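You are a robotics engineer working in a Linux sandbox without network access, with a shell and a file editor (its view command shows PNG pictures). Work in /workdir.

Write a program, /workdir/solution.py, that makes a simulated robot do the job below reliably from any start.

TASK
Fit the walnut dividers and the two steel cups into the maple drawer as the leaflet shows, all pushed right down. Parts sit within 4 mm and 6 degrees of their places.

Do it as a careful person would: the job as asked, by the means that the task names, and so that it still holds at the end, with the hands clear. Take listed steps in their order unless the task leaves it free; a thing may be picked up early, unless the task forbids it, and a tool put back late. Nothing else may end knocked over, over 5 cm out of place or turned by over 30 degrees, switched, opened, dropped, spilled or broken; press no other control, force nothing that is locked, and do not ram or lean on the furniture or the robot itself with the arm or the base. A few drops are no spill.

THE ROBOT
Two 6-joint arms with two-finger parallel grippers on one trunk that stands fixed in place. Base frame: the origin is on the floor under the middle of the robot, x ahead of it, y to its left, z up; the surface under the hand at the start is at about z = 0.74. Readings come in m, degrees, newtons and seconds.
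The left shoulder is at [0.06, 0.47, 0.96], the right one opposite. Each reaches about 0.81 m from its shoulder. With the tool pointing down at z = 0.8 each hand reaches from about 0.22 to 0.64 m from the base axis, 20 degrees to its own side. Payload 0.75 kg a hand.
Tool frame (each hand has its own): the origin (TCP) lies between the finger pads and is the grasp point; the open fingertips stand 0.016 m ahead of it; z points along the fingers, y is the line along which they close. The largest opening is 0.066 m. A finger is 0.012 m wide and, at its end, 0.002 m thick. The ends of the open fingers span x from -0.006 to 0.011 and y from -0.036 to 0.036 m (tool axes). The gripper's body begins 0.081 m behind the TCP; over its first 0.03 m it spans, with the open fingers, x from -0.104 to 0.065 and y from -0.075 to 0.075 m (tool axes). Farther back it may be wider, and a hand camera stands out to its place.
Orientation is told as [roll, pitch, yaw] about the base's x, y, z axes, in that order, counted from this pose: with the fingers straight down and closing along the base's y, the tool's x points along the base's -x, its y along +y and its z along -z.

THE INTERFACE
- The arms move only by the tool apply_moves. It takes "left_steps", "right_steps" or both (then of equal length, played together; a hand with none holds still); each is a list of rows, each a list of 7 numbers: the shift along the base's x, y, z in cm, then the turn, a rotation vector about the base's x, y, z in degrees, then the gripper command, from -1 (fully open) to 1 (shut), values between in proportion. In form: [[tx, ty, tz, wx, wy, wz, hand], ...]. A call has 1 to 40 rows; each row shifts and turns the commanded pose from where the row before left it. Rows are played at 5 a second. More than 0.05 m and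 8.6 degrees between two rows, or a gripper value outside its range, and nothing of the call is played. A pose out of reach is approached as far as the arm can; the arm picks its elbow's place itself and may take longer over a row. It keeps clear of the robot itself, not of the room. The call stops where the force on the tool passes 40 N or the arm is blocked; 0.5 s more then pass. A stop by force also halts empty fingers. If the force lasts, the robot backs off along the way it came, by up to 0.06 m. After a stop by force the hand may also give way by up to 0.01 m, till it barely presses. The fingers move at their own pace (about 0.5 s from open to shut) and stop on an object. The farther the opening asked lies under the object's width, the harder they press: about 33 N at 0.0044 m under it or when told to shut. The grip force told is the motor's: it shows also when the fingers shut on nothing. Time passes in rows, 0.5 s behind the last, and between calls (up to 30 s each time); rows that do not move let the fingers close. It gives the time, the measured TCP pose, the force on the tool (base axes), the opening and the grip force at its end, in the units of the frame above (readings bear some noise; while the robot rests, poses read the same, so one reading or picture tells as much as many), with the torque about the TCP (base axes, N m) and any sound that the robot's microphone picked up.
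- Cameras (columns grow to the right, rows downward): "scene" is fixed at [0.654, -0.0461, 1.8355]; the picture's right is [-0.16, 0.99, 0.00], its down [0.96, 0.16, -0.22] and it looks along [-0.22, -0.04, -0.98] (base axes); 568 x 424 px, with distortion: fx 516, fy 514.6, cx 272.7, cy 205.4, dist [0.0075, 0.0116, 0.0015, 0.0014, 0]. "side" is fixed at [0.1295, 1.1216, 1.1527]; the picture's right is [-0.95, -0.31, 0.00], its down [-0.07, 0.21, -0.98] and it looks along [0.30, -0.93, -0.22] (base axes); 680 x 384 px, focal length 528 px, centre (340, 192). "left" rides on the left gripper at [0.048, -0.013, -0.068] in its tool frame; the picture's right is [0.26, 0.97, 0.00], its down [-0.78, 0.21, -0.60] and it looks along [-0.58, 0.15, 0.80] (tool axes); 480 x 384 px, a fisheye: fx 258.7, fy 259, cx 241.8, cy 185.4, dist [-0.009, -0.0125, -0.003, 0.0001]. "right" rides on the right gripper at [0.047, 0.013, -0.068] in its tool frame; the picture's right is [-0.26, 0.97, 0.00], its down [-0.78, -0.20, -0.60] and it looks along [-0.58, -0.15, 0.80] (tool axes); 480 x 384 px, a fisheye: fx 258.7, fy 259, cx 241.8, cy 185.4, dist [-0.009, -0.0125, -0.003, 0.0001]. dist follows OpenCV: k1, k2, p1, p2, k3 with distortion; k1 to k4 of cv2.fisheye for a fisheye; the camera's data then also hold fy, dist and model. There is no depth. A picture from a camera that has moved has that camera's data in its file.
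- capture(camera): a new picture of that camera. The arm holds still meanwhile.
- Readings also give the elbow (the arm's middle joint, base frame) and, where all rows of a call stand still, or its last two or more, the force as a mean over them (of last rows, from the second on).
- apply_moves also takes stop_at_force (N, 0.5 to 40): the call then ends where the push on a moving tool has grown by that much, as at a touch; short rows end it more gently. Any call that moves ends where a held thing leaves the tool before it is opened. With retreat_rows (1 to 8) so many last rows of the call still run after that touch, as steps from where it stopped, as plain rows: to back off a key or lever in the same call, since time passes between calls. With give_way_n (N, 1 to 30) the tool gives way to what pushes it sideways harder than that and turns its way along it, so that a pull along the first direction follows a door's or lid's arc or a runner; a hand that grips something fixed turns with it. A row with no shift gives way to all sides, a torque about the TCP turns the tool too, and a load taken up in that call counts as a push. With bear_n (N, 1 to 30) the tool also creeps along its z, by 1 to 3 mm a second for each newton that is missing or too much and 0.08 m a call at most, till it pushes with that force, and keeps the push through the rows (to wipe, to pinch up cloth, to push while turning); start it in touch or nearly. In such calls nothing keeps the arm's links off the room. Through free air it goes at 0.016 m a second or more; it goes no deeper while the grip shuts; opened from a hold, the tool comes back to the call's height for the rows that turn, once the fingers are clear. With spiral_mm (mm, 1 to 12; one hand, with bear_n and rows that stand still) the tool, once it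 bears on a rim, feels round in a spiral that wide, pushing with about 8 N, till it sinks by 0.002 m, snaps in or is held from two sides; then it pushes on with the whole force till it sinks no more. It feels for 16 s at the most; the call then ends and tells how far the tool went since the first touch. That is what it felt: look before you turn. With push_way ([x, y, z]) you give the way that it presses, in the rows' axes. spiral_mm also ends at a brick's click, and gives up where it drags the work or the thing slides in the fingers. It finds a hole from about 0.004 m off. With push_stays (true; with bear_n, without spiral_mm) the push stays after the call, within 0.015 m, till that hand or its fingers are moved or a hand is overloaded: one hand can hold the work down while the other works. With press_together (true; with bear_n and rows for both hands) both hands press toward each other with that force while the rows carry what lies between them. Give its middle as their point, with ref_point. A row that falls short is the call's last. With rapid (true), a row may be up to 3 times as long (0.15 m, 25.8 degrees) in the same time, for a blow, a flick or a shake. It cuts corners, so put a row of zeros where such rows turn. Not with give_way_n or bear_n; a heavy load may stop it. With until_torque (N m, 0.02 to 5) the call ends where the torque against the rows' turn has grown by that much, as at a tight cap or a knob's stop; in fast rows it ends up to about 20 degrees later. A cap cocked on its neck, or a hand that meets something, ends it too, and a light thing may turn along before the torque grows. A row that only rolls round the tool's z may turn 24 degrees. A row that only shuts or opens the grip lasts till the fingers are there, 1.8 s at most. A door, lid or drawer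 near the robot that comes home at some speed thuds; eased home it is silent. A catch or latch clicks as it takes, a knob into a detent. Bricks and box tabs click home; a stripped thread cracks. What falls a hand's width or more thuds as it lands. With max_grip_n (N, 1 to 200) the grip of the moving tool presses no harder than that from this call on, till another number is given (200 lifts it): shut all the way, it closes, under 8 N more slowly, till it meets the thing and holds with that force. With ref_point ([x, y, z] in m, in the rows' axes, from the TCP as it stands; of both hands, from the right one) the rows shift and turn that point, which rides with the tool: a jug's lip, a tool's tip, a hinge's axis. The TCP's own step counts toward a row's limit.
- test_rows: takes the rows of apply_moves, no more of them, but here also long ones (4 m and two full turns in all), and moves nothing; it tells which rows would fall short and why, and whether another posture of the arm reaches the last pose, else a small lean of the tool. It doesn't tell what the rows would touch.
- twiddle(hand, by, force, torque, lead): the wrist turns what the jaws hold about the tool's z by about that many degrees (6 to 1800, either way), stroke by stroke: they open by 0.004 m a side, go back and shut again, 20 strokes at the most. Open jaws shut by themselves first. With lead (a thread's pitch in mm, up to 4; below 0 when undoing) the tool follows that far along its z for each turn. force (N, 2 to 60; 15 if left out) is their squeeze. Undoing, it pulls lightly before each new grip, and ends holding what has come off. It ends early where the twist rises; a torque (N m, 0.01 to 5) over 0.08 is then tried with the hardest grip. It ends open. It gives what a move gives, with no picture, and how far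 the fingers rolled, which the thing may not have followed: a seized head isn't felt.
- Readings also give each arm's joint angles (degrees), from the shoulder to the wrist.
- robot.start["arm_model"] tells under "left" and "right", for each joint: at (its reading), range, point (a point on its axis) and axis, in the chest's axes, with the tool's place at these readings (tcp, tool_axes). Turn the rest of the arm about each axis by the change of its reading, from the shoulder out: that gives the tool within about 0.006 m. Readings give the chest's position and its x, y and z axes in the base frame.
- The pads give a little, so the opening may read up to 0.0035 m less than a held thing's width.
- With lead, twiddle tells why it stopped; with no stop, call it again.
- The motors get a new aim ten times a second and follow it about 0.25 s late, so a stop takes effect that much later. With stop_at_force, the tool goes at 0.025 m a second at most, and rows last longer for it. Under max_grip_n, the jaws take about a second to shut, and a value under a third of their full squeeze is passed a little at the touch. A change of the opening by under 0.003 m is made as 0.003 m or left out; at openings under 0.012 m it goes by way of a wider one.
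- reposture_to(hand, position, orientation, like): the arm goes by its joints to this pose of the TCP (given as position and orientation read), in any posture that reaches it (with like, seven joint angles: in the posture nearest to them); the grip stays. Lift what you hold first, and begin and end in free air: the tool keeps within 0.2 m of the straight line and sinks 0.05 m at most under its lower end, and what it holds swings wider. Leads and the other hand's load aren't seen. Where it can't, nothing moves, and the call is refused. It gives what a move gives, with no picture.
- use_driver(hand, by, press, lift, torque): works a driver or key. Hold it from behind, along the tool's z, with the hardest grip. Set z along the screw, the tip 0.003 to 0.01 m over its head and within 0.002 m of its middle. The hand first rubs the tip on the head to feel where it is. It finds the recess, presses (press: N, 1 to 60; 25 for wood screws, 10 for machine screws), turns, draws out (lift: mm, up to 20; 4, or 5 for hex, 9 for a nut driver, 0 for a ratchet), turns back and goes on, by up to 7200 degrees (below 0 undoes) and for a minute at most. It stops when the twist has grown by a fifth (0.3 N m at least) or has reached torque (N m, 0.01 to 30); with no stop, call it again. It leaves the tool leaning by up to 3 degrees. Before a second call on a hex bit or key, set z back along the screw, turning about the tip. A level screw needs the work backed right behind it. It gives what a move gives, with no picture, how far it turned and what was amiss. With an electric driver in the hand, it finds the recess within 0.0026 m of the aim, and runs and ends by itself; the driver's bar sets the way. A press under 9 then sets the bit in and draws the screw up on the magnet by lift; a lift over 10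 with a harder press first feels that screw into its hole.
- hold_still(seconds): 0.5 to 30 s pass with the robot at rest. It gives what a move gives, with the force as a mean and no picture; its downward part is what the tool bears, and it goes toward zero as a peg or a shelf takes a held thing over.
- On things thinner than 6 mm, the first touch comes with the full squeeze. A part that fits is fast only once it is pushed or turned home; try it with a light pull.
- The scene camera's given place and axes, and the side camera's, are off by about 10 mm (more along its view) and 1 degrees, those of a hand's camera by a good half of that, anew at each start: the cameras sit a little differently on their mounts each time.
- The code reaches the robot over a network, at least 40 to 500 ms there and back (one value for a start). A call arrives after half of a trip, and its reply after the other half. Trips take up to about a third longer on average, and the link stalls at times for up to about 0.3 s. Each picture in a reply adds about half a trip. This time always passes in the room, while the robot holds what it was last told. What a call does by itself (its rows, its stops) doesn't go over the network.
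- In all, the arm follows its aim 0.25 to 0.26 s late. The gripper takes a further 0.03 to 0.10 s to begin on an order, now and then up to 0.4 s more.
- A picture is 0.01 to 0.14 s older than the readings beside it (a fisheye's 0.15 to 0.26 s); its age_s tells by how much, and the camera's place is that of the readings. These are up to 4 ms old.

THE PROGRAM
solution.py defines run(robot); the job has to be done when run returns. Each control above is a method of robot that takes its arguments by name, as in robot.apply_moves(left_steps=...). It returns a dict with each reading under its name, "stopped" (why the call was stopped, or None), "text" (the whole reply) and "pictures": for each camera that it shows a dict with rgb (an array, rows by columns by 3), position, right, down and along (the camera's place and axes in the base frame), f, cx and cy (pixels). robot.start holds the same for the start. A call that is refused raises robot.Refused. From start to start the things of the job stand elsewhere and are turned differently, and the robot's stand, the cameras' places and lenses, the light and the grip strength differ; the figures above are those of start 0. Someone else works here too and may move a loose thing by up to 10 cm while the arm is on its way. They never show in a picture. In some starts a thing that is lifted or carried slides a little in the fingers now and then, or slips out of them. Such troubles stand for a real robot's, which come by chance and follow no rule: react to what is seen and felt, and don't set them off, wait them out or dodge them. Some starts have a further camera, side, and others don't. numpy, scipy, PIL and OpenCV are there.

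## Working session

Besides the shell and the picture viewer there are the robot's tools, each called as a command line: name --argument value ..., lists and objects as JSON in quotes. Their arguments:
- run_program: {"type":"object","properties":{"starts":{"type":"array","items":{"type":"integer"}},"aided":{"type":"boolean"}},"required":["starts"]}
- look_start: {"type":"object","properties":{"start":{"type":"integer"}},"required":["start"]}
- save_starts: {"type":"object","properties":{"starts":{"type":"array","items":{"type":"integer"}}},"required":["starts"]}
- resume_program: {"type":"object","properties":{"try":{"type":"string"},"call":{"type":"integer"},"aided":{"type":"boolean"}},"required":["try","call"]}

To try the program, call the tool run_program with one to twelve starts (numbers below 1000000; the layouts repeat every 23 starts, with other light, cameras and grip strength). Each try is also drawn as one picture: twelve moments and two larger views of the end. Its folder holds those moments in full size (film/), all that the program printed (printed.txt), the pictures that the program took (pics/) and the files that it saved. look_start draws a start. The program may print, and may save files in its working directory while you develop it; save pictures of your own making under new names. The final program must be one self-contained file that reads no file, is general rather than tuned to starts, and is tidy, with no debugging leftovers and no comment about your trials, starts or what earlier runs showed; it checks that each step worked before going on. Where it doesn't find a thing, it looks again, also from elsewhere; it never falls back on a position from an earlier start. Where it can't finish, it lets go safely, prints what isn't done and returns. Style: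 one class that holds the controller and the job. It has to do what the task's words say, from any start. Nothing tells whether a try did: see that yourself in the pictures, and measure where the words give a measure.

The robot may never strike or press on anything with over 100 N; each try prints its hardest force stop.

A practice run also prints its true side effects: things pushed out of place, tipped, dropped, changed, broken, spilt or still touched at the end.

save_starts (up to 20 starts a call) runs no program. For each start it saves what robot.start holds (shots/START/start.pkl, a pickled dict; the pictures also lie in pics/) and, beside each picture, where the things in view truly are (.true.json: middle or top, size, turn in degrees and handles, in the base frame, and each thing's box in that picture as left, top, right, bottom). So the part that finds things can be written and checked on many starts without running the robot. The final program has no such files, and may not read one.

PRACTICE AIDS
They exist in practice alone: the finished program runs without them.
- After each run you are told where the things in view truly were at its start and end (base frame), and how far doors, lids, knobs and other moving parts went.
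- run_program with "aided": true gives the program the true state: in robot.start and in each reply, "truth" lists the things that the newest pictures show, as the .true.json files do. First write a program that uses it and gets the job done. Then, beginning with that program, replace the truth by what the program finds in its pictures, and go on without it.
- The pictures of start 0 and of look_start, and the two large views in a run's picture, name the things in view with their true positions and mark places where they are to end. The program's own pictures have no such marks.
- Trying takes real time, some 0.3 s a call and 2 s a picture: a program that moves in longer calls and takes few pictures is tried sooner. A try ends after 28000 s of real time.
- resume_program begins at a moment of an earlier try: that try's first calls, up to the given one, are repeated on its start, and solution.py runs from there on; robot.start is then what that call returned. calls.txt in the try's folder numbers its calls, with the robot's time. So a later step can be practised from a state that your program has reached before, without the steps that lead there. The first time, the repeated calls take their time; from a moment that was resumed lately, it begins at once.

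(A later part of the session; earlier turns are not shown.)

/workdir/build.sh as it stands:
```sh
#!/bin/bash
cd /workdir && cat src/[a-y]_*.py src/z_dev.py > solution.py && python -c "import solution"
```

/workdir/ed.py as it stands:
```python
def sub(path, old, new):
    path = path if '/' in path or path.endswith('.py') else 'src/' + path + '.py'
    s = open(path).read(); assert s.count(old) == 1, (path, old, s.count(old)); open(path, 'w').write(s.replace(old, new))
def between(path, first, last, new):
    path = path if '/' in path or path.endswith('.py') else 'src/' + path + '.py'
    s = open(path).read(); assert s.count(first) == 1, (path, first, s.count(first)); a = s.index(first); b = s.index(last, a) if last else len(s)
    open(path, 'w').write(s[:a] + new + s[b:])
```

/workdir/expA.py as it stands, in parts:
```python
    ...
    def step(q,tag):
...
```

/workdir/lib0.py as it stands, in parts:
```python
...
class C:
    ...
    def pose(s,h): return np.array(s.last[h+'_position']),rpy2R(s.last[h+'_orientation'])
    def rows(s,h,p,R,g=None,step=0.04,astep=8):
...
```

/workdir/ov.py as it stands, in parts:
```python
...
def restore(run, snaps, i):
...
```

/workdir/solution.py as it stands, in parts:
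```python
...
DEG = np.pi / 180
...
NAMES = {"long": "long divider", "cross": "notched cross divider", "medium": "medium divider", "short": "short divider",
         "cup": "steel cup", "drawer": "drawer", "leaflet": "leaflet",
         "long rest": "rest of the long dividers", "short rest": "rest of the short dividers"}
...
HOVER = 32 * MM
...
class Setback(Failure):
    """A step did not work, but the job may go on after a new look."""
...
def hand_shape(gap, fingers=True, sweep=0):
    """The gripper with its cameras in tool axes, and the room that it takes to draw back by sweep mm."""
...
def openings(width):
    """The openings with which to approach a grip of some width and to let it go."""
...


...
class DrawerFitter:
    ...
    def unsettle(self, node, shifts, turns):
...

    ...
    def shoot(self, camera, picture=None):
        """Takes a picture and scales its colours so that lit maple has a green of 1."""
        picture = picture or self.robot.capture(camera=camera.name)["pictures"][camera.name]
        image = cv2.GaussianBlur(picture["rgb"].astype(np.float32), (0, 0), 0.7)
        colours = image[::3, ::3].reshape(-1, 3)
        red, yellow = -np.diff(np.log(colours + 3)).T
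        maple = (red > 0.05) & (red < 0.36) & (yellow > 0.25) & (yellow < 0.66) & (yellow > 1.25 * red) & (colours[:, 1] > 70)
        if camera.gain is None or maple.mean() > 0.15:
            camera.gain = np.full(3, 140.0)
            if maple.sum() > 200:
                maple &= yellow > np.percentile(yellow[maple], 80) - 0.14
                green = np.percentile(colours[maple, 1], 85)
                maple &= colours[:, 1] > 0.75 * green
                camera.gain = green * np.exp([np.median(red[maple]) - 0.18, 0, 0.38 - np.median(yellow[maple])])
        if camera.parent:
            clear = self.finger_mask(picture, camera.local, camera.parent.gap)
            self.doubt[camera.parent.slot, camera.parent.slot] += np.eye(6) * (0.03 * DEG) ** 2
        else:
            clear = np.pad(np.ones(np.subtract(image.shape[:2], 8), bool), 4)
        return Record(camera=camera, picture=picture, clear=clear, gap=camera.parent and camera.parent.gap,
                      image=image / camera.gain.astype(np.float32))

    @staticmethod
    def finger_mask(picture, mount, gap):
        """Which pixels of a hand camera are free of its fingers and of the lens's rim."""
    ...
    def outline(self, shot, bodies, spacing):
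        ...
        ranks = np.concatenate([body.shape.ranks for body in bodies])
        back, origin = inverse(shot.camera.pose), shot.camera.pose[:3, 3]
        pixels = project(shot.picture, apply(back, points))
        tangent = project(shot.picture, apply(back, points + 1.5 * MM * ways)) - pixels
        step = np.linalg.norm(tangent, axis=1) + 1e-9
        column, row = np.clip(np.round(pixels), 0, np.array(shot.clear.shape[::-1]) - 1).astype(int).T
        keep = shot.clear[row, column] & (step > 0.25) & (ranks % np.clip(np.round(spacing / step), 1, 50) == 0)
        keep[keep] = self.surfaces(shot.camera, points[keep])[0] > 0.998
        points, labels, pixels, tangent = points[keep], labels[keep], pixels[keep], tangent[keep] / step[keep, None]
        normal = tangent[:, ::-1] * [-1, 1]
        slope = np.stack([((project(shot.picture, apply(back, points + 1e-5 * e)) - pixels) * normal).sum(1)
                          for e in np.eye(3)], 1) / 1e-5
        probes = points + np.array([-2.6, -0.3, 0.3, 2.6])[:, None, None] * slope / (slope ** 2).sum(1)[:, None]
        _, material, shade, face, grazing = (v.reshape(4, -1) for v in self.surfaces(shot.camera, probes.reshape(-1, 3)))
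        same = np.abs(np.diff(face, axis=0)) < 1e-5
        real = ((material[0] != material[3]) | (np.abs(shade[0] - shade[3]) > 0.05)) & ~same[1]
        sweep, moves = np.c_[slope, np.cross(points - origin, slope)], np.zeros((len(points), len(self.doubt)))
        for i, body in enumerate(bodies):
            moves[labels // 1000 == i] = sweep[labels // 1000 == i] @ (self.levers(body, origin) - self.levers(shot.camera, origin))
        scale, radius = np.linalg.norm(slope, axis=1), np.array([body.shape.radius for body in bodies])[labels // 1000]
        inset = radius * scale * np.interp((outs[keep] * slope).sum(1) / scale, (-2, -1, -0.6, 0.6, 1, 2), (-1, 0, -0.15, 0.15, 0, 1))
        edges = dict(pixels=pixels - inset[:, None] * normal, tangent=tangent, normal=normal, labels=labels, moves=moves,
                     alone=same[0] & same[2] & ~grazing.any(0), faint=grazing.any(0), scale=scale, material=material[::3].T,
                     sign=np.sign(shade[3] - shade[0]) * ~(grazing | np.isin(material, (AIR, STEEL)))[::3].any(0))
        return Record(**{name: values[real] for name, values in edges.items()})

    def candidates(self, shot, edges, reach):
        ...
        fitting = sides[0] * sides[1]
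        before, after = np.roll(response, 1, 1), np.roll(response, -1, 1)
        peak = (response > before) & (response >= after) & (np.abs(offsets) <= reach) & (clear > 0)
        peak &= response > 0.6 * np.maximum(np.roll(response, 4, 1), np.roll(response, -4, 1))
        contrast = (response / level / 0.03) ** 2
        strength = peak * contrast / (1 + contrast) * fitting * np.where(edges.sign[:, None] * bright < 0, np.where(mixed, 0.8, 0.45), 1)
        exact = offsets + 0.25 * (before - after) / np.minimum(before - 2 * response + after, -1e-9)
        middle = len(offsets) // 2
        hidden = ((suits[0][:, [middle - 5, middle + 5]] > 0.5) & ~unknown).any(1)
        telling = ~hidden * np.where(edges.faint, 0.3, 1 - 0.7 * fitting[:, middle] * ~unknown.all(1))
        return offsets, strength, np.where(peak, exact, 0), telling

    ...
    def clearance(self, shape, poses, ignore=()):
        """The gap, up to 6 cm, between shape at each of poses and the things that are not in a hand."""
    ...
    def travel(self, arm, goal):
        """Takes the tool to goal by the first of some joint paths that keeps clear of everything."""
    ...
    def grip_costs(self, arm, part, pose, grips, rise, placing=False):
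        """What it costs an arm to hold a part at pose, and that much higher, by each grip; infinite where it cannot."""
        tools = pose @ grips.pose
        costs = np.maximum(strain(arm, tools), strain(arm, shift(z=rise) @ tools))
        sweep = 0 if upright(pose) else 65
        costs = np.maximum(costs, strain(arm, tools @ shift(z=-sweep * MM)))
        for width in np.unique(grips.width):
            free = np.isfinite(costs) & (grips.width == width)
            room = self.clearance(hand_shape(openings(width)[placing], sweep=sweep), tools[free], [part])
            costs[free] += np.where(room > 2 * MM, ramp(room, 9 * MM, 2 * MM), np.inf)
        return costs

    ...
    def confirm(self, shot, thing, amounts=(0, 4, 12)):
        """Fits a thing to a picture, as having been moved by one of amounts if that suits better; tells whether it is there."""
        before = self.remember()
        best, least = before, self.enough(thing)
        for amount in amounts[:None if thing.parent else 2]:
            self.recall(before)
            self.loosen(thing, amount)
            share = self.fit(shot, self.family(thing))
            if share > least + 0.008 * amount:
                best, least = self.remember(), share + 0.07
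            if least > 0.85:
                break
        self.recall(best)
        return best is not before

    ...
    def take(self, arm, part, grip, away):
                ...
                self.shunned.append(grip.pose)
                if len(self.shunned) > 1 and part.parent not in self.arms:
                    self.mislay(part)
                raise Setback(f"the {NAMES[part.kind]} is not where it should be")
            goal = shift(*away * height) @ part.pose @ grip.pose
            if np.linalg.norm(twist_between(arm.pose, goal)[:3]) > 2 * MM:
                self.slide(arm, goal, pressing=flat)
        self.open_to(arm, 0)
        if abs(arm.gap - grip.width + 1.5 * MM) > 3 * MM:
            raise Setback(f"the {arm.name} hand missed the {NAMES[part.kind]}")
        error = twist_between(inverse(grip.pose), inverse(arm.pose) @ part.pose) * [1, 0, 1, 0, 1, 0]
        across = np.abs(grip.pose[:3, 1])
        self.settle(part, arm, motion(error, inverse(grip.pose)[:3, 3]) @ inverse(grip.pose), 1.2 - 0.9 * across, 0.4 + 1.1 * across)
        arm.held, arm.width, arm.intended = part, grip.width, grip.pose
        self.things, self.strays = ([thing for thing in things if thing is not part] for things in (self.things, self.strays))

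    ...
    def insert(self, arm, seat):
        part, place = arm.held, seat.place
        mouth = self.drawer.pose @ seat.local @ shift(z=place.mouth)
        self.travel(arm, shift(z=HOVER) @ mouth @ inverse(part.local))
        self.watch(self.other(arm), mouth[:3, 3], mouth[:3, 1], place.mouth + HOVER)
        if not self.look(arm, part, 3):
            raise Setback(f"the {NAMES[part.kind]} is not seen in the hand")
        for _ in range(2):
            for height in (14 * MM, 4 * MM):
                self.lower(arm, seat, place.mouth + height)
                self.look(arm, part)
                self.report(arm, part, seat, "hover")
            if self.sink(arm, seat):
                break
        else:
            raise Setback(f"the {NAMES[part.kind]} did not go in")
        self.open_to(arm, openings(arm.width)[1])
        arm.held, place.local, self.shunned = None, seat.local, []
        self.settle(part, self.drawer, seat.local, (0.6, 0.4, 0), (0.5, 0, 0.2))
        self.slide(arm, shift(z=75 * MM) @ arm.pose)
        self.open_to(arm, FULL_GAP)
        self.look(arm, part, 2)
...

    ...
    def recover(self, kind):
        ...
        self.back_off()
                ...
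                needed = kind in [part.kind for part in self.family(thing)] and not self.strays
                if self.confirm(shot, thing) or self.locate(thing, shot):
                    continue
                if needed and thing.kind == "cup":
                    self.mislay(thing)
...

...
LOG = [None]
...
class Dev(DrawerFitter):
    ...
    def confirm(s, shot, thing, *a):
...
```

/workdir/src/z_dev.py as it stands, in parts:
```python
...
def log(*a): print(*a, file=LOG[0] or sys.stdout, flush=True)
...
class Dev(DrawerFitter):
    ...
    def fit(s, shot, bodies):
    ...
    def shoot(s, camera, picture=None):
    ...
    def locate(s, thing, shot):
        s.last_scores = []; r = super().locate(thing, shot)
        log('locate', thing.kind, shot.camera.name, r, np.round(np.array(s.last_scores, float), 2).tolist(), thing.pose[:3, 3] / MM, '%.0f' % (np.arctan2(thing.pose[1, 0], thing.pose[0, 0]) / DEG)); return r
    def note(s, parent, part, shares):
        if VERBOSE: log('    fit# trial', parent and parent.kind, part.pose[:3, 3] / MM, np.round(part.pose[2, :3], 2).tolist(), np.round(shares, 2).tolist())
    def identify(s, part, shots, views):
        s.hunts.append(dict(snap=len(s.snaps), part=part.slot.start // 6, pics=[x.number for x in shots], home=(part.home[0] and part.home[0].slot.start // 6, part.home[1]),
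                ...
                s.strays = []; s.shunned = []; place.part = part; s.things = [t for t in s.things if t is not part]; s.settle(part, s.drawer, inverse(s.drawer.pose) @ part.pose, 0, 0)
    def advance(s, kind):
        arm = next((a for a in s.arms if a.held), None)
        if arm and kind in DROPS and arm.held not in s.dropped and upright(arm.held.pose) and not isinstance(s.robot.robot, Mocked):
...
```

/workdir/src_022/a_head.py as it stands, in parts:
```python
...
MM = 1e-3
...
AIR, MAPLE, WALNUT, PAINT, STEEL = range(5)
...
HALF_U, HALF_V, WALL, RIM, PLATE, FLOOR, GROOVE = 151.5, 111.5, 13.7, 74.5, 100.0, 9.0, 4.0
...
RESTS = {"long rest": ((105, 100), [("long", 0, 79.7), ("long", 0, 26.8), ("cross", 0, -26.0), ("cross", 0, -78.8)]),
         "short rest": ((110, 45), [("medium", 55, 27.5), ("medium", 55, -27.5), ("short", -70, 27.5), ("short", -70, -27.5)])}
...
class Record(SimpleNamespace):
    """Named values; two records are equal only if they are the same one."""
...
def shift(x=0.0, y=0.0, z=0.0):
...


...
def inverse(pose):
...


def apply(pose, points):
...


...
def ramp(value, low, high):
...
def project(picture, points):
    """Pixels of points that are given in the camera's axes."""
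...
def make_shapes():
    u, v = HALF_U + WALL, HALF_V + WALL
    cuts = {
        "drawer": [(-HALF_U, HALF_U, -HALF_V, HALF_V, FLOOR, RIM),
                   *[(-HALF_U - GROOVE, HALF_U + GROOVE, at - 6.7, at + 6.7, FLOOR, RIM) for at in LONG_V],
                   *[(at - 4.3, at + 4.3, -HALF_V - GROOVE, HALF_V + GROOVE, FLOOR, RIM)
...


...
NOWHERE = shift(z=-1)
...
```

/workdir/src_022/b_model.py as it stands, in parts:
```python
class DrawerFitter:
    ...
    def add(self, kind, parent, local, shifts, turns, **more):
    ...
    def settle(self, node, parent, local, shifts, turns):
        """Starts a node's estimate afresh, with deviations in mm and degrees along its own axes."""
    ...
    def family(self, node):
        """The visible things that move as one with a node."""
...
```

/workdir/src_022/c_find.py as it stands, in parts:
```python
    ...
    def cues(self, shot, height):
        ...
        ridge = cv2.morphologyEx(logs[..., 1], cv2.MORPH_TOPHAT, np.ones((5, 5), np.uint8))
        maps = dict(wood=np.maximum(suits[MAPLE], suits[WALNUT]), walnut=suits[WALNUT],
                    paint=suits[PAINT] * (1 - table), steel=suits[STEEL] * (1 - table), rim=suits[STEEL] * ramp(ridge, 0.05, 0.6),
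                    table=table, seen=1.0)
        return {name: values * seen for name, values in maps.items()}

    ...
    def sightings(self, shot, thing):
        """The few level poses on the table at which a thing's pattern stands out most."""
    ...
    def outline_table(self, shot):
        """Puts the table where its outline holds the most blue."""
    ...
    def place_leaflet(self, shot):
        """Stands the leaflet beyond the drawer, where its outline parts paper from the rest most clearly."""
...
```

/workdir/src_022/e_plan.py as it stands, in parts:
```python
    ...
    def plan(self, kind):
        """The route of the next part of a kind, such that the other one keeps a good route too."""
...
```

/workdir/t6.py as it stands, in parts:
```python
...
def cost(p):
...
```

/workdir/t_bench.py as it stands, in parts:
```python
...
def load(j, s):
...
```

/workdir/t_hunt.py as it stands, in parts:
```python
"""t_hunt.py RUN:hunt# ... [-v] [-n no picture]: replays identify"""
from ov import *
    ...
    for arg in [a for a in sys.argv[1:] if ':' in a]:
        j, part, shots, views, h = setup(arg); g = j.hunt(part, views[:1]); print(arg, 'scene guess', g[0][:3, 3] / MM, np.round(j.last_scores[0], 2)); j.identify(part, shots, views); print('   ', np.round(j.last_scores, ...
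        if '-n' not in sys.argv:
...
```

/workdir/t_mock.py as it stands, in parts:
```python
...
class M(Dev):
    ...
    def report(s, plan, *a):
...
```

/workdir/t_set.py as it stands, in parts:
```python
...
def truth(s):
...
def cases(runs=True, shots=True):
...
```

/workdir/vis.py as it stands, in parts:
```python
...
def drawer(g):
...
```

View /workdir/tmp/ov.png

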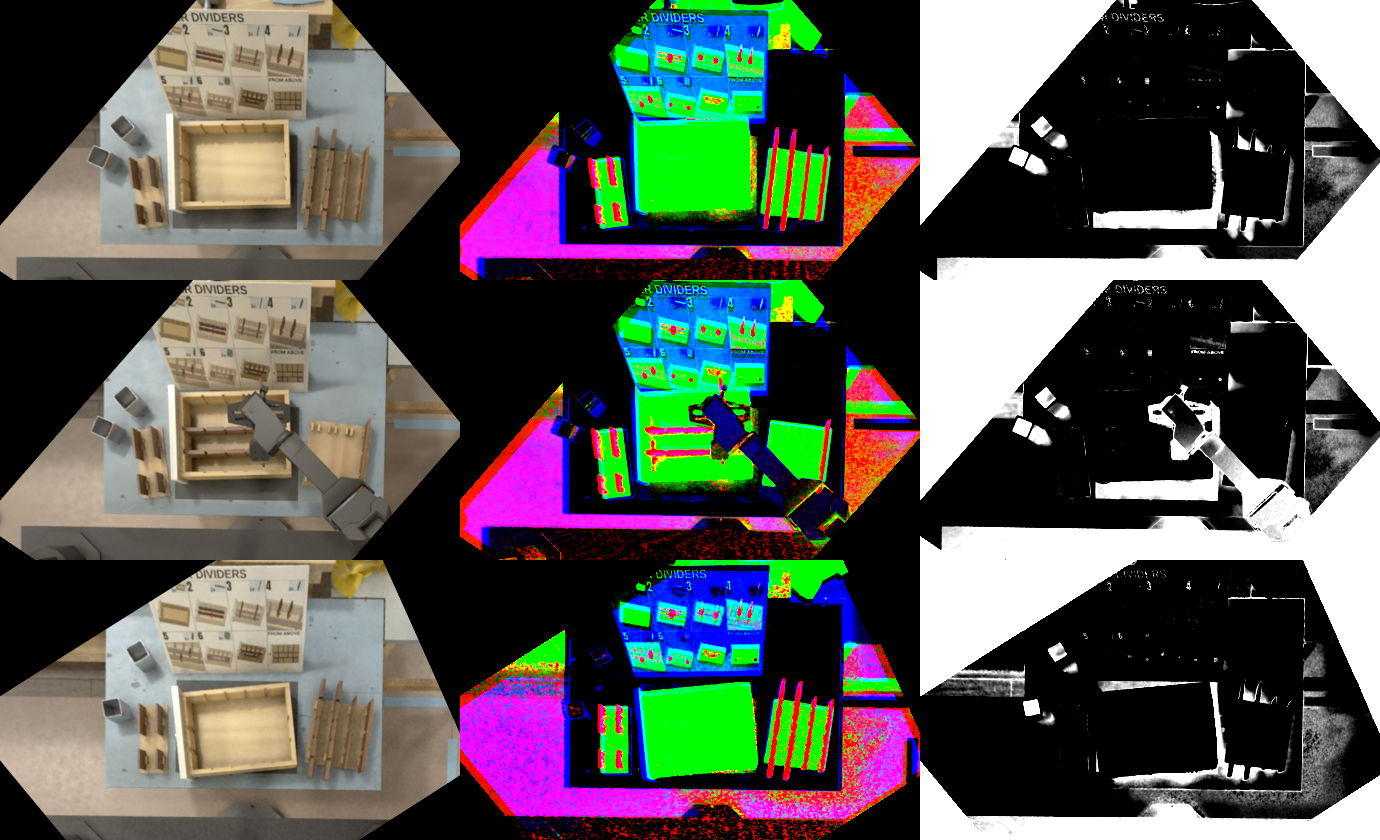

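```bash
cd /workdir && export OMP_NUM_THREADS=1 OPENBLAS_NUM_THREADS=1 && cat > t_drawer.py <<'E'
"""t_drawer.py [r|s|names] : sightings and locate of the drawer against a fit that starts at the truth"""
from t_set import *
import sys
sel = sys.argv[1:]; REF = pickle.load(open('tmp/ref.pkl', 'rb')) if os.path.exists('tmp/ref.pkl') else {}; E = []; new = False
for name, s, st in cases():
    if sel and not (name in sel or sel[0] == 'r' and '_' in name or sel[0] == 's' and '_' not in name): continue
    def fresh():
        j = Dev(Record(start=st)); shot = j.shoot(j.scene, st['pictures']['scene']); j.outline_table(shot); j.drawer = j.add('drawer', None, NOWHERE, 0, 0); return j, shot
    if name not in REF:
        j, shot = fresh(); j.settle(j.drawer, None, truth(s)['drawer'][0] @ shift(.018), (2, 2, .3), (.1, .1, 1)); r = j.fit(shot, [j.drawer]); REF[name] = inverse(j.scene.pose) @ j.drawer.pose, r; new = True
    j, shot = fresh(); ref, share = REF[name]; cam = j.scene.pose; j.last_scores = []; j.last_note = ''
    def err(rel):
        a, b = (project(shot.picture, apply(p, np.array([[0, 0, .07], [.15, .11, .07], [-.15, -.11, .07]]))) for p in (ref, rel)); return np.linalg.norm(a - b, axis=1).max() * ref[2, 3] / shot.picture['f'] / MM
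    es = [err(inverse(cam) @ p) for p in j.sightings(shot, j.drawer)]; sc = j.last_scores; j.last_scores = []
    ok = j.locate(j.drawer, shot); e = err(inverse(j.scene.pose) @ j.drawer.pose) if ok else -1
    E.append((es[0] if es else 999, min(es + [999]), e))
    if not 0 <= e < 6 or E[-1][0] > 20 or os.environ.get('V'): print(name, 'ref %.2f' % share, 'sight', np.round(es).astype(int).tolist(), np.round(np.array(sc, float), 2).tolist(), j.last_note, 'final %.0f' % e, flush=True)
E = np.array(E); print(len(E), 'first sighting median %.1f p90 %.1f' % tuple(np.percentile(E[:, 0], (50, 90))), 'wrong', (E[:, 2] > 6).sum(), 'lost', (E[:, 2] < 0).sum())
if new: old = pickle.load(open('tmp/ref.pkl', 'rb')) if os.path.exists('tmp/ref.pkl') else {}; pickle.dump({**old, **REF}, open('tmp/ref.pkl', 'wb'))
E
time (python t_drawer.py r > tmp/d1.txt & python t_drawer.py s > tmp/d2.txt; wait); cat tmp/d1.txt tmp/d2.txt
```

```text
012_54 ref 0.98 sight [28, 69, 15, 313] [0.38, 0.31, 0.28, 0.25] 0.74,0.69,0.98, final 0
015_59 ref 0.95 sight [296, 11, 39, 312] [0.36, 0.33, 0.31, 0.3] 0.51,0.95, final 0
015_60 ref 0.98 sight [26, 27, 68, 311] [0.38, 0.32, 0.25, 0.23] 0.98, final 0
016_82 ref 0.98 sight [28, 24, 282, 287] [0.35, 0.32, 0.28, 0.28] 0.99, final 0
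018_206 ref 0.97 sight [25, 486, 392, 417] [0.15, 0.12, 0.11, 0.1] 0.97, final 1
019_233 ref 0.95 sight [324, 9, 45, 343] [0.25, 0.23, 0.21, 0.19] 0.34,0.95, final 0
021_141 ref 0.97 sight [316, 10, 52, 325] [0.24, 0.24, 0.21, 0.21] 0.29,0.97, final 0
023_257 ref 0.97 sight [305, 12, 310, 41] [0.3, 0.24, 0.22, 0.18] 0.25,0.97, final 0
023_261 ref 0.92 sight [42, 333, 324, 83] [0.24, 0.16, 0.16, 0.15] 0.73,0.38,0.45,0.68, final 37
67 first sighting median 7.5 p90 26.8 wrong 1 lost 0
6 ref 0.97 sight [311, 274, 347, 275] [0.27, 0.22, 0.19, 0.14] 0.35,0.34,0.19,0.30, final -1
102 ref 0.96 sight [270, 260, 14, 295] [0.26, 0.18, 0.16, 0.16] 0.16,0.36,0.97, final 0
105 ref 0.91 sight [316, 9, 293, 44] [0.32, 0.29, 0.25, 0.2] 0.15,0.91, final 0
108 ref 0.97 sight [288, 5, 40, 294] [0.3, 0.27, 0.19, 0.16] 0.19,0.97, final 0
111 ref 0.96 sight [291, 10, 309] [0.34, 0.27, 0.17] 0.46,0.96, final 0
112 ref 0.96 sight [309, 31, 19] [0.37, 0.32, 0.29] 0.45,0.87,0.96, final 15
113 ref 0.90 sight [331, 306, 365, 333] [0.2, 0.18, 0.17, 0.14] 0.25,0.33,0.26,0.23, final -1
118 ref 0.97 sight [295, 294, 289, 286] [0.24, 0.21, 0.2, 0.17] 0.41,0.46,0.24,0.44, final -1
122 ref 0.96 sight [30, 72, 117] [0.4, 0.31, 0.21] 0.61,0.35,0.44, final 29
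123 ref 0.97 sight [307, 51, 122, 88] [0.24, 0.21, 0.14, 0.14] 0.39,0.76,0.35,0.37, final 41
124 ref 0.96 sight [313, 8, 612, 44] [0.28, 0.25, 0.18, 0.17] 0.16,0.96, final 0
125 ref 0.97 sight [260, 273, 264, 260] [0.27, 0.26, 0.21, 0.2] 0.35,0.43,0.39,0.29, final -1
126 ref 0.98 sight [292, 271, 315, 365] [0.22, 0.2, 0.19, 0.18] 0.27,0.31,0.25,0.20, final -1
131 ref 0.98 sight [23, 66, 20, 535] [0.35, 0.27, 0.22, 0.18] 0.98, final 0
133 ref 0.96 sight [310, 681, 338, 372] [0.27, 0.17, 0.16, 0.15] 0.55,0.20,0.36,0.38, final 320
136 ref 0.94 sight [35, 344, 324, 351] [0.25, 0.21, 0.21, 0.2] 0.74,0.28,0.20,0.16, final 30
139 ref 0.98 sight [23, 267, 19, 295] [0.33, 0.3, 0.28, 0.2] 0.98, final 0
63 first sighting median 9.8 p90 304.8 wrong 5 lost 5
real	4m51.991s
user	9m11.166s
sys	0m6.274s
```

```bash
cd /workdir && export OMP_NUM_THREADS=1 OPENBLAS_NUM_THREADS=1 && cat > t_dstat.py <<'E'
from t_set import *
REF = pickle.load(open('tmp/ref.pkl', 'rb')); print(len(REF)); rows = {}; ims = []
for name, s, st in cases():
    if name not in REF: continue
    j = Dev(Record(start=st)); shot = j.shoot(j.scene, st['pictures']['scene']); ref = REF[name][0]
    def col(u, v, z):
        P = np.array(list(product(u, v, [z]))) * MM; px = project(shot.picture, apply(ref, P)).astype('f4')[None]; l = np.log(cv2.remap(shot.image, px, None, cv2.INTER_LINEAR)[0] + .025)
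        return np.median(np.c_[l[:, 1], l[:, 0] - l[:, 1], l[:, 1] - l[:, 2]], 0)
    U, V = np.linspace(-140, 140, 20), np.linspace(-100, 100, 20)
    for k, c in dict(rimfar=col(U, [118], 74.5), rimnear=col(U, [-118], 74.5), rimback=col([158], V, 74.5), rimfront=col([-158], V, 74.5), plate=col([-175], V, 100), beyond=col([-200], V, 100), floor=col(U[5:15], V[5:15], 9), inwall=col(U, [-104, 104], 74.5), outwall=col(U, [-133, 133], 74.5)).items(): rows.setdefault(k, []).append(c)
for k, v in rows.items(): print('%-9s' % k, *[np.round(np.percentile(np.array(v)[:, i], (0, 5, 50, 95, 100)), 2).tolist() for i in range(3)])
E
python t_dstat.py
```

```text
130
rimfar    [-1.19, -0.16, 0.03, 0.1, 0.14] [0.06, 0.16, 0.17, 0.19, 0.2] [0.14, 0.38, 0.4, 0.43, 0.45]
rimnear   [-1.38, -0.78, -0.03, 0.04, 0.09] [0.04, 0.13, 0.19, 0.21, 0.22] [0.13, 0.29, 0.43, 0.46, 0.47]
rimback   [-1.6, -1.0, -0.03, 0.08, 0.12] [0.04, 0.1, 0.19, 0.2, 0.21] [0.1, 0.18, 0.43, 0.45, 0.47]
rimfront  [-1.29, -0.8, -0.51, -0.28, 0.01] [0.06, 0.15, 0.22, 0.24, 0.24] [0.12, 0.3, 0.43, 0.47, 0.48]
plate     [-1.39, -0.2, 0.31, 0.39, 0.41] [-0.0, 0.04, 0.05, 0.06, 0.07] [0.02, 0.09, 0.12, 0.15, 0.17]
beyond    [-2.28, -1.78, -0.57, -0.13, -0.04] [-0.12, -0.1, -0.05, 0.2, 0.27] [-0.09, -0.03, 0.04, 0.36, 0.42]
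floor     [-1.33, -1.04, 0.0, 0.05, 0.07] [0.01, 0.08, 0.17, 0.18, 0.19] [0.09, 0.15, 0.38, 0.42, 0.43]
inwall    [-0.98, -0.88, -0.52, -0.36, -0.24] [0.17, 0.19, 0.24, 0.29, 0.32] [0.35, 0.4, 0.49, 0.62, 0.67]
outwall   [-1.57, -1.33, -0.96, -0.5, -0.42] [-0.05, -0.02, 0.04, 0.14, 0.19] [0.03, 0.04, 0.13, 0.31, 0.41]
```

```bash
cd /workdir && export OMP_NUM_THREADS=1 OPENBLAS_NUM_THREADS=1 && python - <<'E'
from ed import *
sub('c_find', """        maps = dict(wood=np.maximum(suits[MAPLE], suits[WALNUT]), walnut=suits[WALNUT],
                    paint=suits[PAINT] * (1 - table), steel=suits[STEEL] * (1 - table), rim=suits[STEEL] * ramp(ridge, 0.05, 0.6),
                    table=table, seen=1.0)""", """        maps = dict(wood=np.maximum(suits[MAPLE], suits[WALNUT]), walnut=suits[WALNUT], table=table, seen=1.0,
                    lit=suits[MAPLE] * ramp(logs[..., 1], -0.55, -0.05), paint=suits[PAINT] * ramp(logs[..., 1], -0.2, 0.25),
                    steel=suits[STEEL] * (1 - table), rim=suits[STEEL] * ramp(ridge, 0.05, 0.6))""")
sub('c_find', """        u, v = HALF_U + WALL, HALF_V + WALL
        if thing.kind == "drawer":
            return [("wood", 70, 18, [(0, 0, u, v)]), ("paint", 95, 18, [(-u - 9, 0, 10, 137)])], range(0, 360, 4)
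""", """        u, v = HALF_U + WALL / 2, HALF_V + WALL / 2
        if thing.kind == "drawer":
            return [("lit", RIM, 10, [(0, v, u, 7), (0, -v, u, 7), (u, 0, 7, v)]),
                    ("paint", PLATE, 14, [(-u - 16, 0, 10, 137)])], range(0, 360, 3)
""")
E
./build.sh; time (python t_drawer.py r > tmp/d1.txt & python t_drawer.py s > tmp/d2.txt; wait); cat tmp/d1.txt tmp/d2.txt
```

```text
67 first sighting median 4.2 p90 7.0 wrong 0 lost 0
63 first sighting median 4.6 p90 7.1 wrong 0 lost 0
real	6m37.074s
user	12m31.766s
sys	0m4.417s
```

```bash
cd /workdir && export OMP_NUM_THREADS=1 OPENBLAS_NUM_THREADS=1 && cat > t_rest.py <<'E'
"""t_rest.py half : locate of rests and cups against the layout's truth, after the camera is tied to the true drawer"""
from t_set import *
import sys
E = {}
for n, (name, s, st) in enumerate(cases(shots=False)):
    if sys.argv[1].isdigit() and n % 2 != int(sys.argv[1]) or not sys.argv[1].isdigit() and name not in sys.argv: continue
    j = Dev(Record(start=st)); shot = j.shoot(j.scene, st['pictures']['scene']); j.outline_table(shot); P = truth(s)
    j.drawer = j.add('drawer', None, P['drawer'][0] @ shift(.018), (.5, .5, .3), (.1, .1, .3)); j.fit(shot, [j.drawer]); j.things.append(j.drawer); j.place_leaflet(shot)
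    for kind in ('long rest', 'short rest', 'cup', 'cup'):
        thing = j.add(kind, None, NOWHERE, 0, 0)
        if kind == 'cup': j.parts.append(thing)
        if kind in RESTS: j.parts += [j.add(k, thing, shift(x * MM, y * MM, 31 * MM), (1, .4, .2), (.5, .1, .2)) for k, x, y in RESTS[kind][1]]
        j.last_scores = []; j.last_note = ''; ok = j.locate(thing, shot)
        es = [min((np.linalg.norm(t[:2, 3] - p.pose[:2, 3]) / MM for t in P[p.kind])) for p in j.family(thing) if len(P.get(p.kind, [])) > 1]
        e = max(es + [0]) if ok else -1; E.setdefault(kind, []).append(e)
        if not 0 <= e < 9: print(name, kind, np.round(np.array(j.last_scores, float), 2).tolist(), j.last_note, 'err %.0f' % e, flush=True)
for k, v in E.items(): print(k, len(v), np.round(np.percentile(v, (0, 50, 90, 100)), 1).tolist())
E
time (python t_rest.py 0 > tmp/d1.txt & python t_rest.py 1 > tmp/d2.txt; wait); cat tmp/d1.txt tmp/d2.txt
```

```text
018_206 long rest [0.31, 0.3, 0.19, 0.19] 0.38,0.42,0.38,0.38, err -1
018_206 cup [0.03, 0.03, 0.02, 0.02] 0.51,0.32,0.36,0.56, err 114
long rest 34 [-1.0, 2.3, 3.7, 4.1]
short rest 34 [0.9, 2.2, 3.2, 4.1]
cup 68 [0.1, 2.3, 4.2, 114.3]
long rest 33 [0.8, 2.5, 3.3, 4.2]
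short rest 33 [1.3, 2.2, 2.7, 3.6]
cup 66 [0.4, 2.4, 3.9, 5.1]
real	3m42.263s
user	7m0.237s
sys	0m8.115s
```

```bash
cd /workdir && export OMP_NUM_THREADS=1 OPENBLAS_NUM_THREADS=1 && python - <<'E'
from ed import *
sub('e_plan', """            room = self.clearance(hand_shape(openings(width)[placing], sweep=sweep), tools[free], [part])
""", """            gaps = openings(width)[1:] if placing else (openings(width)[0], width)
            room = np.min([self.clearance(hand_shape(gap, sweep=sweep), tools[free], [part]) for gap in gaps], 0)
""")
sub('f_job', """        if abs(arm.gap - grip.width + 1.5 * MM) > 3 * MM:
""", """        if abs(arm.gap - grip.width + 1.5 * MM) > 3 * MM:
            self.shunned.append(grip.pose)
""")
sub('f_job', """        part, place = arm.held, seat.place
        mouth =""", """        \"\"\"Fits the held part into its seat, unless it has slid in the fingers so that its route has to be planned anew.\"\"\"
        part, place, hold = arm.held, seat.place, inverse(arm.held.local)
        mouth =""")
sub('f_job', """        self.travel(arm, shift(z=HOVER) @ mouth @ inverse(part.local))
""", """        self.travel(arm, shift(z=HOVER) @ mouth @ hold)
""")
sub('f_job', """            raise Setback(f"the {NAMES[part.kind]} is not seen in the hand")
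""", """            raise Setback(f"the {NAMES[part.kind]} is not seen in the hand")
        if np.linalg.norm((part.local @ hold)[:3, 3]) > 5 * MM:
            return
""")
sub('f_job', "for amount in amounts[:None if thing.parent else 2]:", "for amount in amounts[:None if thing.parent or thing is self.drawer else 2]:")
sub('f_job', """                if self.confirm(shot, thing) or self.locate(thing, shot):
                    continue
""", """                if self.confirm(shot, thing, (0, 4)):
                    continue
                if thing is self.drawer:
                    self.unsettle(self.scene, 4, 0.4)
                if self.locate(thing, shot):
                    continue
""")
sub('c_eyes', """        if camera.parent:
            clear = self.finger_mask(picture, camera.local, camera.parent.gap)
            self.doubt[camera.parent.slot, camera.parent.slot] += np.eye(6) * (0.03 * DEG) ** 2
        else:
            clear = np.pad(np.ones(np.subtract(image.shape[:2], 8), bool), 4)
        return Record(camera=camera, picture=picture, clear=clear, gap=camera.parent and camera.parent.gap,
                      image=image / camera.gain.astype(np.float32))
""", """        near_arms = np.full(image.shape[:2], bool(camera.parent), np.uint8)
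        if camera.parent:
            clear = self.finger_mask(picture, camera.local, camera.parent.gap)
            self.doubt[camera.parent.slot, camera.parent.slot] += np.eye(6) * (0.03 * DEG) ** 2
        else:
            clear = np.pad(np.ones(np.subtract(image.shape[:2], 8), bool), 4)
            for arm in self.arms:
                joints = np.array([arm.shoulder, arm.forearm[:3, 3], *apply(arm.pose, np.array([(0, 0, -0.2), (0, 0, -0.05)]))])
                cv2.polylines(near_arms, [project(picture, apply(inverse(camera.pose), joints)).astype(np.int32)], False, 1, 170)
        return Record(camera=camera, picture=picture, clear=clear, near_arms=near_arms, gap=camera.parent and camera.parent.gap,
                      image=image / camera.gain.astype(np.float32))
""")
sub('c_eyes', """        hidden = ((suits[0][:, [middle - 5, middle + 5]] > 0.5) & ~unknown).any(1)
""", """        hidden = ((suits[0][:, [middle - 5, middle + 5]] > 0.5) & ~unknown).any(1) & edges.near_arms
""")
sub('c_eyes', """        points, labels, pixels, tangent = points[keep], labels[keep], pixels[keep], tangent[keep] / step[keep, None]
""", """        points, labels, pixels, tangent = points[keep], labels[keep], pixels[keep], tangent[keep] / step[keep, None]
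""")
sub('c_eyes', """                     alone=same[0] & same[2] & ~grazing.any(0), faint=grazing.any(0), scale=scale, material=material[::3].T,
""", """                     alone=same[0] & same[2] & ~grazing.any(0), faint=grazing.any(0), scale=scale, material=material[::3].T,
                     near_arms=shot.near_arms[row, column][keep] > 0,
""")
E
./build.sh; cat > t_scene.py <<'E'
"""t_scene.py: all later scene fits in runs: logged share against the share now"""
from ov import *
import solution, re; solution.VERBOSE = False; solution.LOG[0] = open('/dev/null', 'w')
out = []
for run in sorted(glob.glob('runs/019_*') + glob.glob('runs/02[23]_*'))[int(sys.argv[1])::2]:
    snaps = pickle.load(open(run + '/snaps.pkl', 'rb'))[0]
    for m in re.finditer(r'fit#(\d+) scene (\S+) ([\d.]+)', open(run + '/log.txt').read()):
        if float(m[3]) > .55 and '261' not in run:
            j, shot, bodies, f = restore(run, snaps, int(m[1])); r = j.fit(shot, bodies)
            shot.near_arms[:] = 1; j, _, bodies, f = restore(run, snaps, int(m[1])); shot.camera = j.nodes[shot.camera.slot.start // 6]; r0 = j.fit(shot, bodies); out.append(r - r0)
            if r < r0 - .08: print(run, m[1], m[2], m[3], '%.2f -> %.2f' % (r0, r), flush=True)
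print(len(out), np.round(np.percentile(out, (0, 5, 50)), 2).tolist())
E
time (python t_scene.py 0 > tmp/d1.txt & python t_scene.py 1 > tmp/d2.txt; wait); cat tmp/d1.txt tmp/d2.txt; python - <<'E'
import re,glob,numpy as np
v=[]
for f in glob.glob('/workdir/runs/02[23]_*/log.txt')+glob.glob('/workdir/runs/019_*/log.txt'):
    t=open(f).read()
    for m in re.finditer(r'held cost.* lift .*\n(?:.*\n)*?.*hover .*inhand \[(.*?)\]',t):
        a=np.array(m[1].split(),float); v.append((np.linalg.norm(a[:3]),f[14:26]))
x=np.array([a for a,_ in v]); print(len(x),np.percentile(x,(50,75,90,95)),(x>5).sum(), sorted({b for a,b in v if a>5}))
E
```

```text
94 [-0.02, -0.0, 0.0]
runs/023_start270 195 cross 0.57 0.57 -> 0.16
203 [-0.42, -0.0, 0.0]
237 [1.48660687 2.50798724 3.74833761 6.17446864] 15 ['019_start233', '019_start236', '019_start245', '022_start263', '022_start275', '023_start258', '023_start261', '023_start270', '023_start274']
real	0m47.769s
user	1m6.944s
sys	0m1.020s
```

```bash
cd /workdir && export OMP_NUM_THREADS=1 OPENBLAS_NUM_THREADS=1 && time (python t_mock.py 17 22 0 5 18 3 7 > tmp/d1.txt 2>&1 & python t_mock.py 6 11 12 14 15 16 19 > tmp/d2.txt 2>&1; wait); cat tmp/d1.txt tmp/d2.txt
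```

```text
17 sim 859 pics 222 cpu 95 |lo:r r0.0/0(25,25)|lo:r r0.0/0(31,20)|cr:r r0.0/0(25,25)|cr:r r0.5/0(25,25)|me:l >r2.9/None r0.0/0(25,27)|me:l >r3.6/None r0.3/0(25,25)|sh:l >r6.2/None r2.2/10(25,25)|sh:l >r6.1/None r2.1/10(25,25)|cuw:l l0.9/5(20,25)|cu:l >r4.0/None r0.8/5(25,47)
22 sim 828 pics 224 cpu 63 |lo:r r0.3/0(25,28)|lo:r r1.4/0(25,25) DRAW|cr:r r0.1/0(25,25)|cr:r >l11.8/None >r8.3/None r3.6/10(20,25)|me:l l0.5/0(25,25)|me:l l2.6/5(31,20)|sh:l >r8.7/None r2.8/5(31,29)|sh:l >r6.5/None r2.5/10(25,25)|cuw:l l1.1/0(20,25)|cu:l >r5.5/None r1.6/5(31,28)
0 sim 815 pics 218 cpu 88 |lo:r r0.0/0(25,25)|lo:r r0.1/0(31,20)|cr:r r0.0/0(25,25)|cr:r r1.6/0(25,25)|me:l >r2.9/None r0.0/0(25,28)|me:l >r4.0/None r0.8/0(25,25)|sh:l l2.7/5(25,25)|sh:l >r6.1/None r2.1/10(25,25)|cuw:l l1.0/5(25,28)|cu:l >r3.5/None r0.7/5(31,25)
5 sim 717 pics 206 cpu 64 |lo:r r0.1/0(25,37)|lo:r r0.3/0(25,25)|cr:r r0.0/0(25,25)|cr:r >l2.7/None l0.0/0(25,25)|me:l l0.0/0(25,25)|me:l l0.6/0(25,25)|sh:l l0.1/0(25,25)|sh:l l0.1/0(25,25)|cuw:l l0.7/5(20,40)|cuw:l l1.0/5(20,46)
18 sim 722 pics 206 cpu 70 |lo:r r0.0/0(25,37)|lo:r r0.0/0(25,28)|cr:r r0.0/0(25,25)|cr:r r1.3/0(25,25)|me:l l1.8/0(25,25)|me:l >r2.9/None r0.0/0(25,25)|sh:l l0.4/0(25,25)|sh:l l3.5/10(25,25)|cuw:l l0.7/5(25,30)|cuw:l l2.4/5(20,30)
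3 sim 729 pics 204 cpu 62 |lo:r r0.1/0(25,25)|lo:r r1.8/0(31,20)|cr:r r0.2/0(25,25)|cr:r >l3.2/None l0.3/0(25,25)|me:l >r6.1/None r2.4/5(25,29)|me:l l4.1/18(25,25)|sh:l l0.7/0(25,29)|sh:l l4.9/24(25,25)|cuw:l l1.0/5(25,29)|cu:l l3.3/18(20,29)
7 sim 751 pics 210 cpu 60 |lo:r r0.0/0(25,28)|lo:r r0.2/0(31,22)|cr:r r0.0/0(25,25)|cr:r >l2.7/None l0.0/0(25,25)|me:l l0.7/0(25,25)|me:l >r3.7/None r0.5/0(25,25)|sh:l l0.2/0(25,25)|sh:l l1.2/0(25,25)|cuw:l l0.7/5(31,25)|cuw:l l1.4/0(20,25)
6 sim 715 pics 206 cpu 59 |lo:r r0.5/0(25,25)|lo:r r2.0/0(31,20)|cr:r r0.2/0(25,25)|cr:r >l3.4/None l0.0/0(25,25)|me:l l0.0/0(25,25)|me:l l0.0/0(25,25)|sh:l l0.0/0(25,25)|sh:l l1.4/0(25,25)|cuw:l l0.7/5(25,36)|cuw:l l2.4/5(25,28)
11 sim 749 pics 208 cpu 50 |lo:r r1.8/0(25,26)|lo:r >l3.9/None l0.0/0(25,26)|cr:r r0.0/0(25,26)|cr:r >l3.4/None l0.0/0(25,26)|me:l l0.1/0(25,26)|me:l l0.1/0(31,21)|sh:l l0.1/0(25,26)|sh:l l2.9/5(25,26)|cuw:l l0.9/5(31,33)|cuw:l l4.1/18(20,26)
12 sim 780 pics 210 cpu 59 |lo:r r1.6/0(20,33)|lo:r >l3.9/None l0.0/0(25,26)|cr:r r0.9/0(25,26)|cr:r >l3.4/None l0.2/0(25,26)|me:l l0.3/0(25,33)|me:l l2.0/0(25,26)|sh:l l0.0/0(25,26)|sh:l l0.4/0(25,26)|cuw:l l0.7/5(31,33)|cuw:l l1.0/5(20,26)
14 sim 767 pics 210 cpu 62 |lo:r r0.1/0(25,25)|lo:r r0.3/0(25,25)|cr:r r0.0/0(25,25)|cr:r >l2.7/None l0.0/0(25,25)|me:l l0.9/0(25,25)|me:l >r3.7/None r0.4/0(25,25)|sh:l l0.3/0(25,25)|sh:l l2.2/5(25,25)|cuw:l l0.8/5(25,67)|cuw:l l2.1/5(20,25)
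15 sim 749 pics 210 cpu 56 |lo:r r0.3/0(25,25)|lo:r r0.9/0(31,20)|cr:r r0.0/0(25,25)|cr:r >l3.2/None l0.3/0(25,25)|me:l l1.6/0(25,25)|me:l >r6.4/None r2.8/5(25,25)|sh:l l0.2/0(25,25)|sh:l l1.6/0(25,25)|cuw:l l0.7/5(31,25)|cuw:l l1.7/5(20,25)
16 sim 731 pics 206 cpu 59 |lo:r r0.2/0(25,25)|lo:r r0.8/0(31,20)|cr:r r0.1/0(25,25)|cr:r >l3.7/None l0.5/0(25,25)|me:l l0.6/0(25,25)|me:l l3.0/5(25,25)|sh:l l0.2/0(25,25)|sh:l l1.3/0(25,25)|cuw:l l0.7/5(31,25)|cuw:l l1.4/5(20,25)
19 sim 841 pics 218 cpu 73 |lo:r r0.0/0(25,25)|lo:r r0.2/0(31,20)|cr:r r0.0/0(25,25)|cr:r r0.9/0(25,25)|me:l >r2.9/None r0.0/0(25,27)|me:l >r3.4/None r0.4/0(25,25)|sh:l l2.4/5(25,25)|sh:l >r6.1/None r2.1/10(25,25)|cuw:l l1.0/5(20,27)|cu:l >r3.5/None r0.7/5(20,42)
real	8m22.144s
user	14m58.859s
sys	0m9.261s
```

```bash
cd /workdir && export OMP_NUM_THREADS=1 OPENBLAS_NUM_THREADS=1 && cat t_mock.py | head -70; grep -n "report\|last_scores\|self.note\|def note\|words" src/[a-y]*.py
```

```text
import sys, json, pickle, time, traceback; from solution import *
import solution; solution.VERBOSE = False
class Mock(Mocked):
    def __init__(s, st):
        s.start = st; s.pose = {n: DrawerFitter.reading(st, n) for n in ('left', 'right')}; s.gap = dict(left=.066, right=.066); s.t = 0; s.width = dict(left=0, right=0)
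    def apply_moves(s, **k):
        for n in s.pose:
            for r in k.get(n + '_steps', []):
                assert np.linalg.norm(r[:3]) <= 5 and np.linalg.norm(r[3:6]) <= 8.6, r
                s.pose[n] = motion(np.r_[np.array(r[:3]) / 100, np.radians(r[3:6])], s.pose[n][:3, 3]) @ s.pose[n]; s.t += .2
                s.gap[n] = max((1 - r[6]) / 2 * .066, s.width[n])
        s.t += 1; o = dict(stopped=None, time=s.t, text='')
        for n in s.pose:
            o[n + '_position'] = s.pose[n][:3, 3]; o[n + '_orientation'] = Rotation.from_matrix(s.pose[n][:3, :3] @ np.diag([-1., 1, -1])).as_euler('xyz', degrees=True)
            o[n + '_finger_gap'] = s.gap[n]; o[n + '_wrist_force'] = [0, 0, 0]; o[n + '_gripper_force'] = 30
        return o
class M(Dev):
    blind = False
    def shoot(s, camera, picture=None):
        if s.blind: s.robot.pics += 1; return None
        return super().shoot(camera, picture)
    def fit(s, shot, bodies, *a, **k):
        return 1.0 if s.blind else super().fit(shot, bodies)
    def take(s, arm, part, grip, *a):
        s.robot.robot.width[arm.name] = max(grip.width - MM, 0); return super().take(arm, part, grip, *a)
    def draw_nearer(s): s.log.append('DRAW'); super().draw_nearer()
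    def report(s, plan, *a):
        if isinstance(plan, Exception): raise RuntimeError(repr(plan))
        if a: return
        if V: super().report(plan)
        if plan.giver.held: s.log.append('%s%s%.1f/%s' % ('>' if plan.taker is not plan.giver else '', plan.taker.name[0], plan.cost, plan.seat and round(plan.seat.lift / MM)))
        else: s.log.append('|%s:%s' % (plan.part.kind[:2] + 'w' * bool(plan.first.width < .003), plan.giver.name[0]))
    def watch(s, arm, target, facing, *a):
        super().watch(arm, target, facing, *a); l = target - arm.camera.pose[:3, 3]; d = np.linalg.norm(l)
        s.log[-1] += '(%.0f,%.0f)' % (d * 100, np.degrees(np.arccos(abs(l @ facing) / d)))
def mk(s):
    st = pickle.load(open(f'shots/{s}/start.pkl', 'rb')); th = json.load(open(f'shots/{s}/pics/000_scene.true.json'))['things']
    for c in ('left', 'right'): th += [t for t in json.load(open(f'shots/{s}/pics/000_{c}.true.json'))['things'] if t['centre'] not in [u['centre'] for u in th]]
    st['truth'] = th
    return M(Mock(st))
V = '-v' in sys.argv
if __name__ == '__main__':
    solution.FRICTION[:] = 1e-6; solution.SAG[:] = 0; solution.DRAG[:] = 0
    for s in [int(a) for a in sys.argv[1:] if a != '-v'] or range(23):
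        j = mk(s); j.log = []; t0 = time.time()
        import io, contextlib
        with contextlib.redirect_stdout(io.StringIO()): j.truth_survey()
        j.blind = True; j.survey = lambda: [j.park(a) for a in j.arms]
        try: j.run()
        except Exception as e: j.log.append('FAIL ' + repr(e) + ' ' + '>'.join(f.name for f in traceback.extract_tb(e.__traceback__)[2:]))
        print(s, 'sim %.0f pics %d cpu %.0f' % (j.robot.time, j.robot.pics, time.time() - t0), ' '.join(j.log).replace(' |', '|'), flush=True)
src/b_model.py:14:        self.last_scores = []
src/c_find.py:67:            self.last_scores.append(scores.max())
src/c_find.py:88:        self.last_scores = [scores.max() / len(points) * 2]
src/c_hunt.py:62:        self.last_scores = list(np.sort(scores.max(1))[::-1][:6])
src/c_hunt.py:85:            self.note(parent, part, shares)
src/c_hunt.py:91:    def note(self, *what):
src/f_job.py:191:                words = f"wiggle{stalls}"
src/f_job.py:195:                words = "down"
src/f_job.py:197:            self.report(arm, part, seat, words)
src/f_job.py:215:                self.report(arm, part, seat, "hover")
src/f_job.py:226:        self.report(arm, part, seat, "seated")
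src/f_job.py:239:    def report(self, *what):
src/f_job.py:247:        self.report(plan)
src/f_job.py:351:                self.report(setback)
```

```bash
cd /workdir && export OMP_NUM_THREADS=1 OPENBLAS_NUM_THREADS=1 && python - <<'E'
import re
from ed import *
for f in ('b_model', 'c_find', 'c_hunt', 'f_job'):
    p = f'src/{f}.py'; s = open(p).read()
    s = s.replace("    def note(self, *what):\n        pass\n\n", "").replace("    def report(self, *what):\n        pass\n\n", "")
    s = re.sub(r'(?m)^ *(self\.last_scores|self\.note\(|self\.report\(|words = ).*\n', '', s); open(p, 'w').write(s)
sub('z_dev', "s.last_scores = []; r = super().locate(thing, shot)\n        log('locate', thing.kind, shot.camera.name, r, np.round(np.array(s.last_scores, float), 2).tolist(),", "r = super().locate(thing, shot)\n        log('locate', thing.kind, shot.camera.name, r,")
between('z_dev', "    def note(s, parent", "    def identify", '''    def plan(s, kind):
        p = super().plan(kind); s.report(p); return p
    def insert(s, arm, seat):
        s.seat, s.word = seat, 'first'; super().insert(arm, seat)
    def wiggle(s, arm, seat, ends, goal, size):
        s.word = 'wig%.1f' % (size / MM); super().wiggle(arm, seat, ends, goal, size)
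    def lower(s, arm, seat, height, pressing=False):
        s.word = 'down' if pressing else 'hover'; super().lower(arm, seat, height, pressing)
    def look(s, arm, part, *a):
        r = super().look(arm, part, *a); s.report(arm, part, s.seat, (s.word if arm.held else 'seated') + '?' * (not r)); return r
    def recover(s, kind):
        try: super().recover(kind)
        except Setback as e: s.report(e); raise
    def advance(s, kind):
        try: s.advance_or_drop(kind)
        except Setback as e: s.report(e); raise
''')
sub('z_dev', "    def advance(s, kind):\n        arm = next(", "    def advance_or_drop(s, kind):\n        arm = next(")
sub('t_hunt.py', ", np.round(j.last_scores[0], 2)); j.identify(part, shots, views); print('   ', np.round(j.last_scores, 2).tolist())", "); j.identify(part, shots, views)")
E
./build.sh; python t_mock.py 5; rm -rf src_024; cp -r src src_024
```

```text
5 sim 717 pics 206 cpu 65 |lo:r r0.1/0(25,37)|lo:r r0.3/0(25,25)|cr:r r0.0/0(25,25)|cr:r >l2.7/None l0.0/0(25,25)|me:l l0.0/0(25,25)|me:l l0.6/0(25,25)|sh:l l0.1/0(25,25)|sh:l l0.1/0(25,25)|cuw:l l0.7/5(20,40)|cuw:l l1.0/5(20,46)
```

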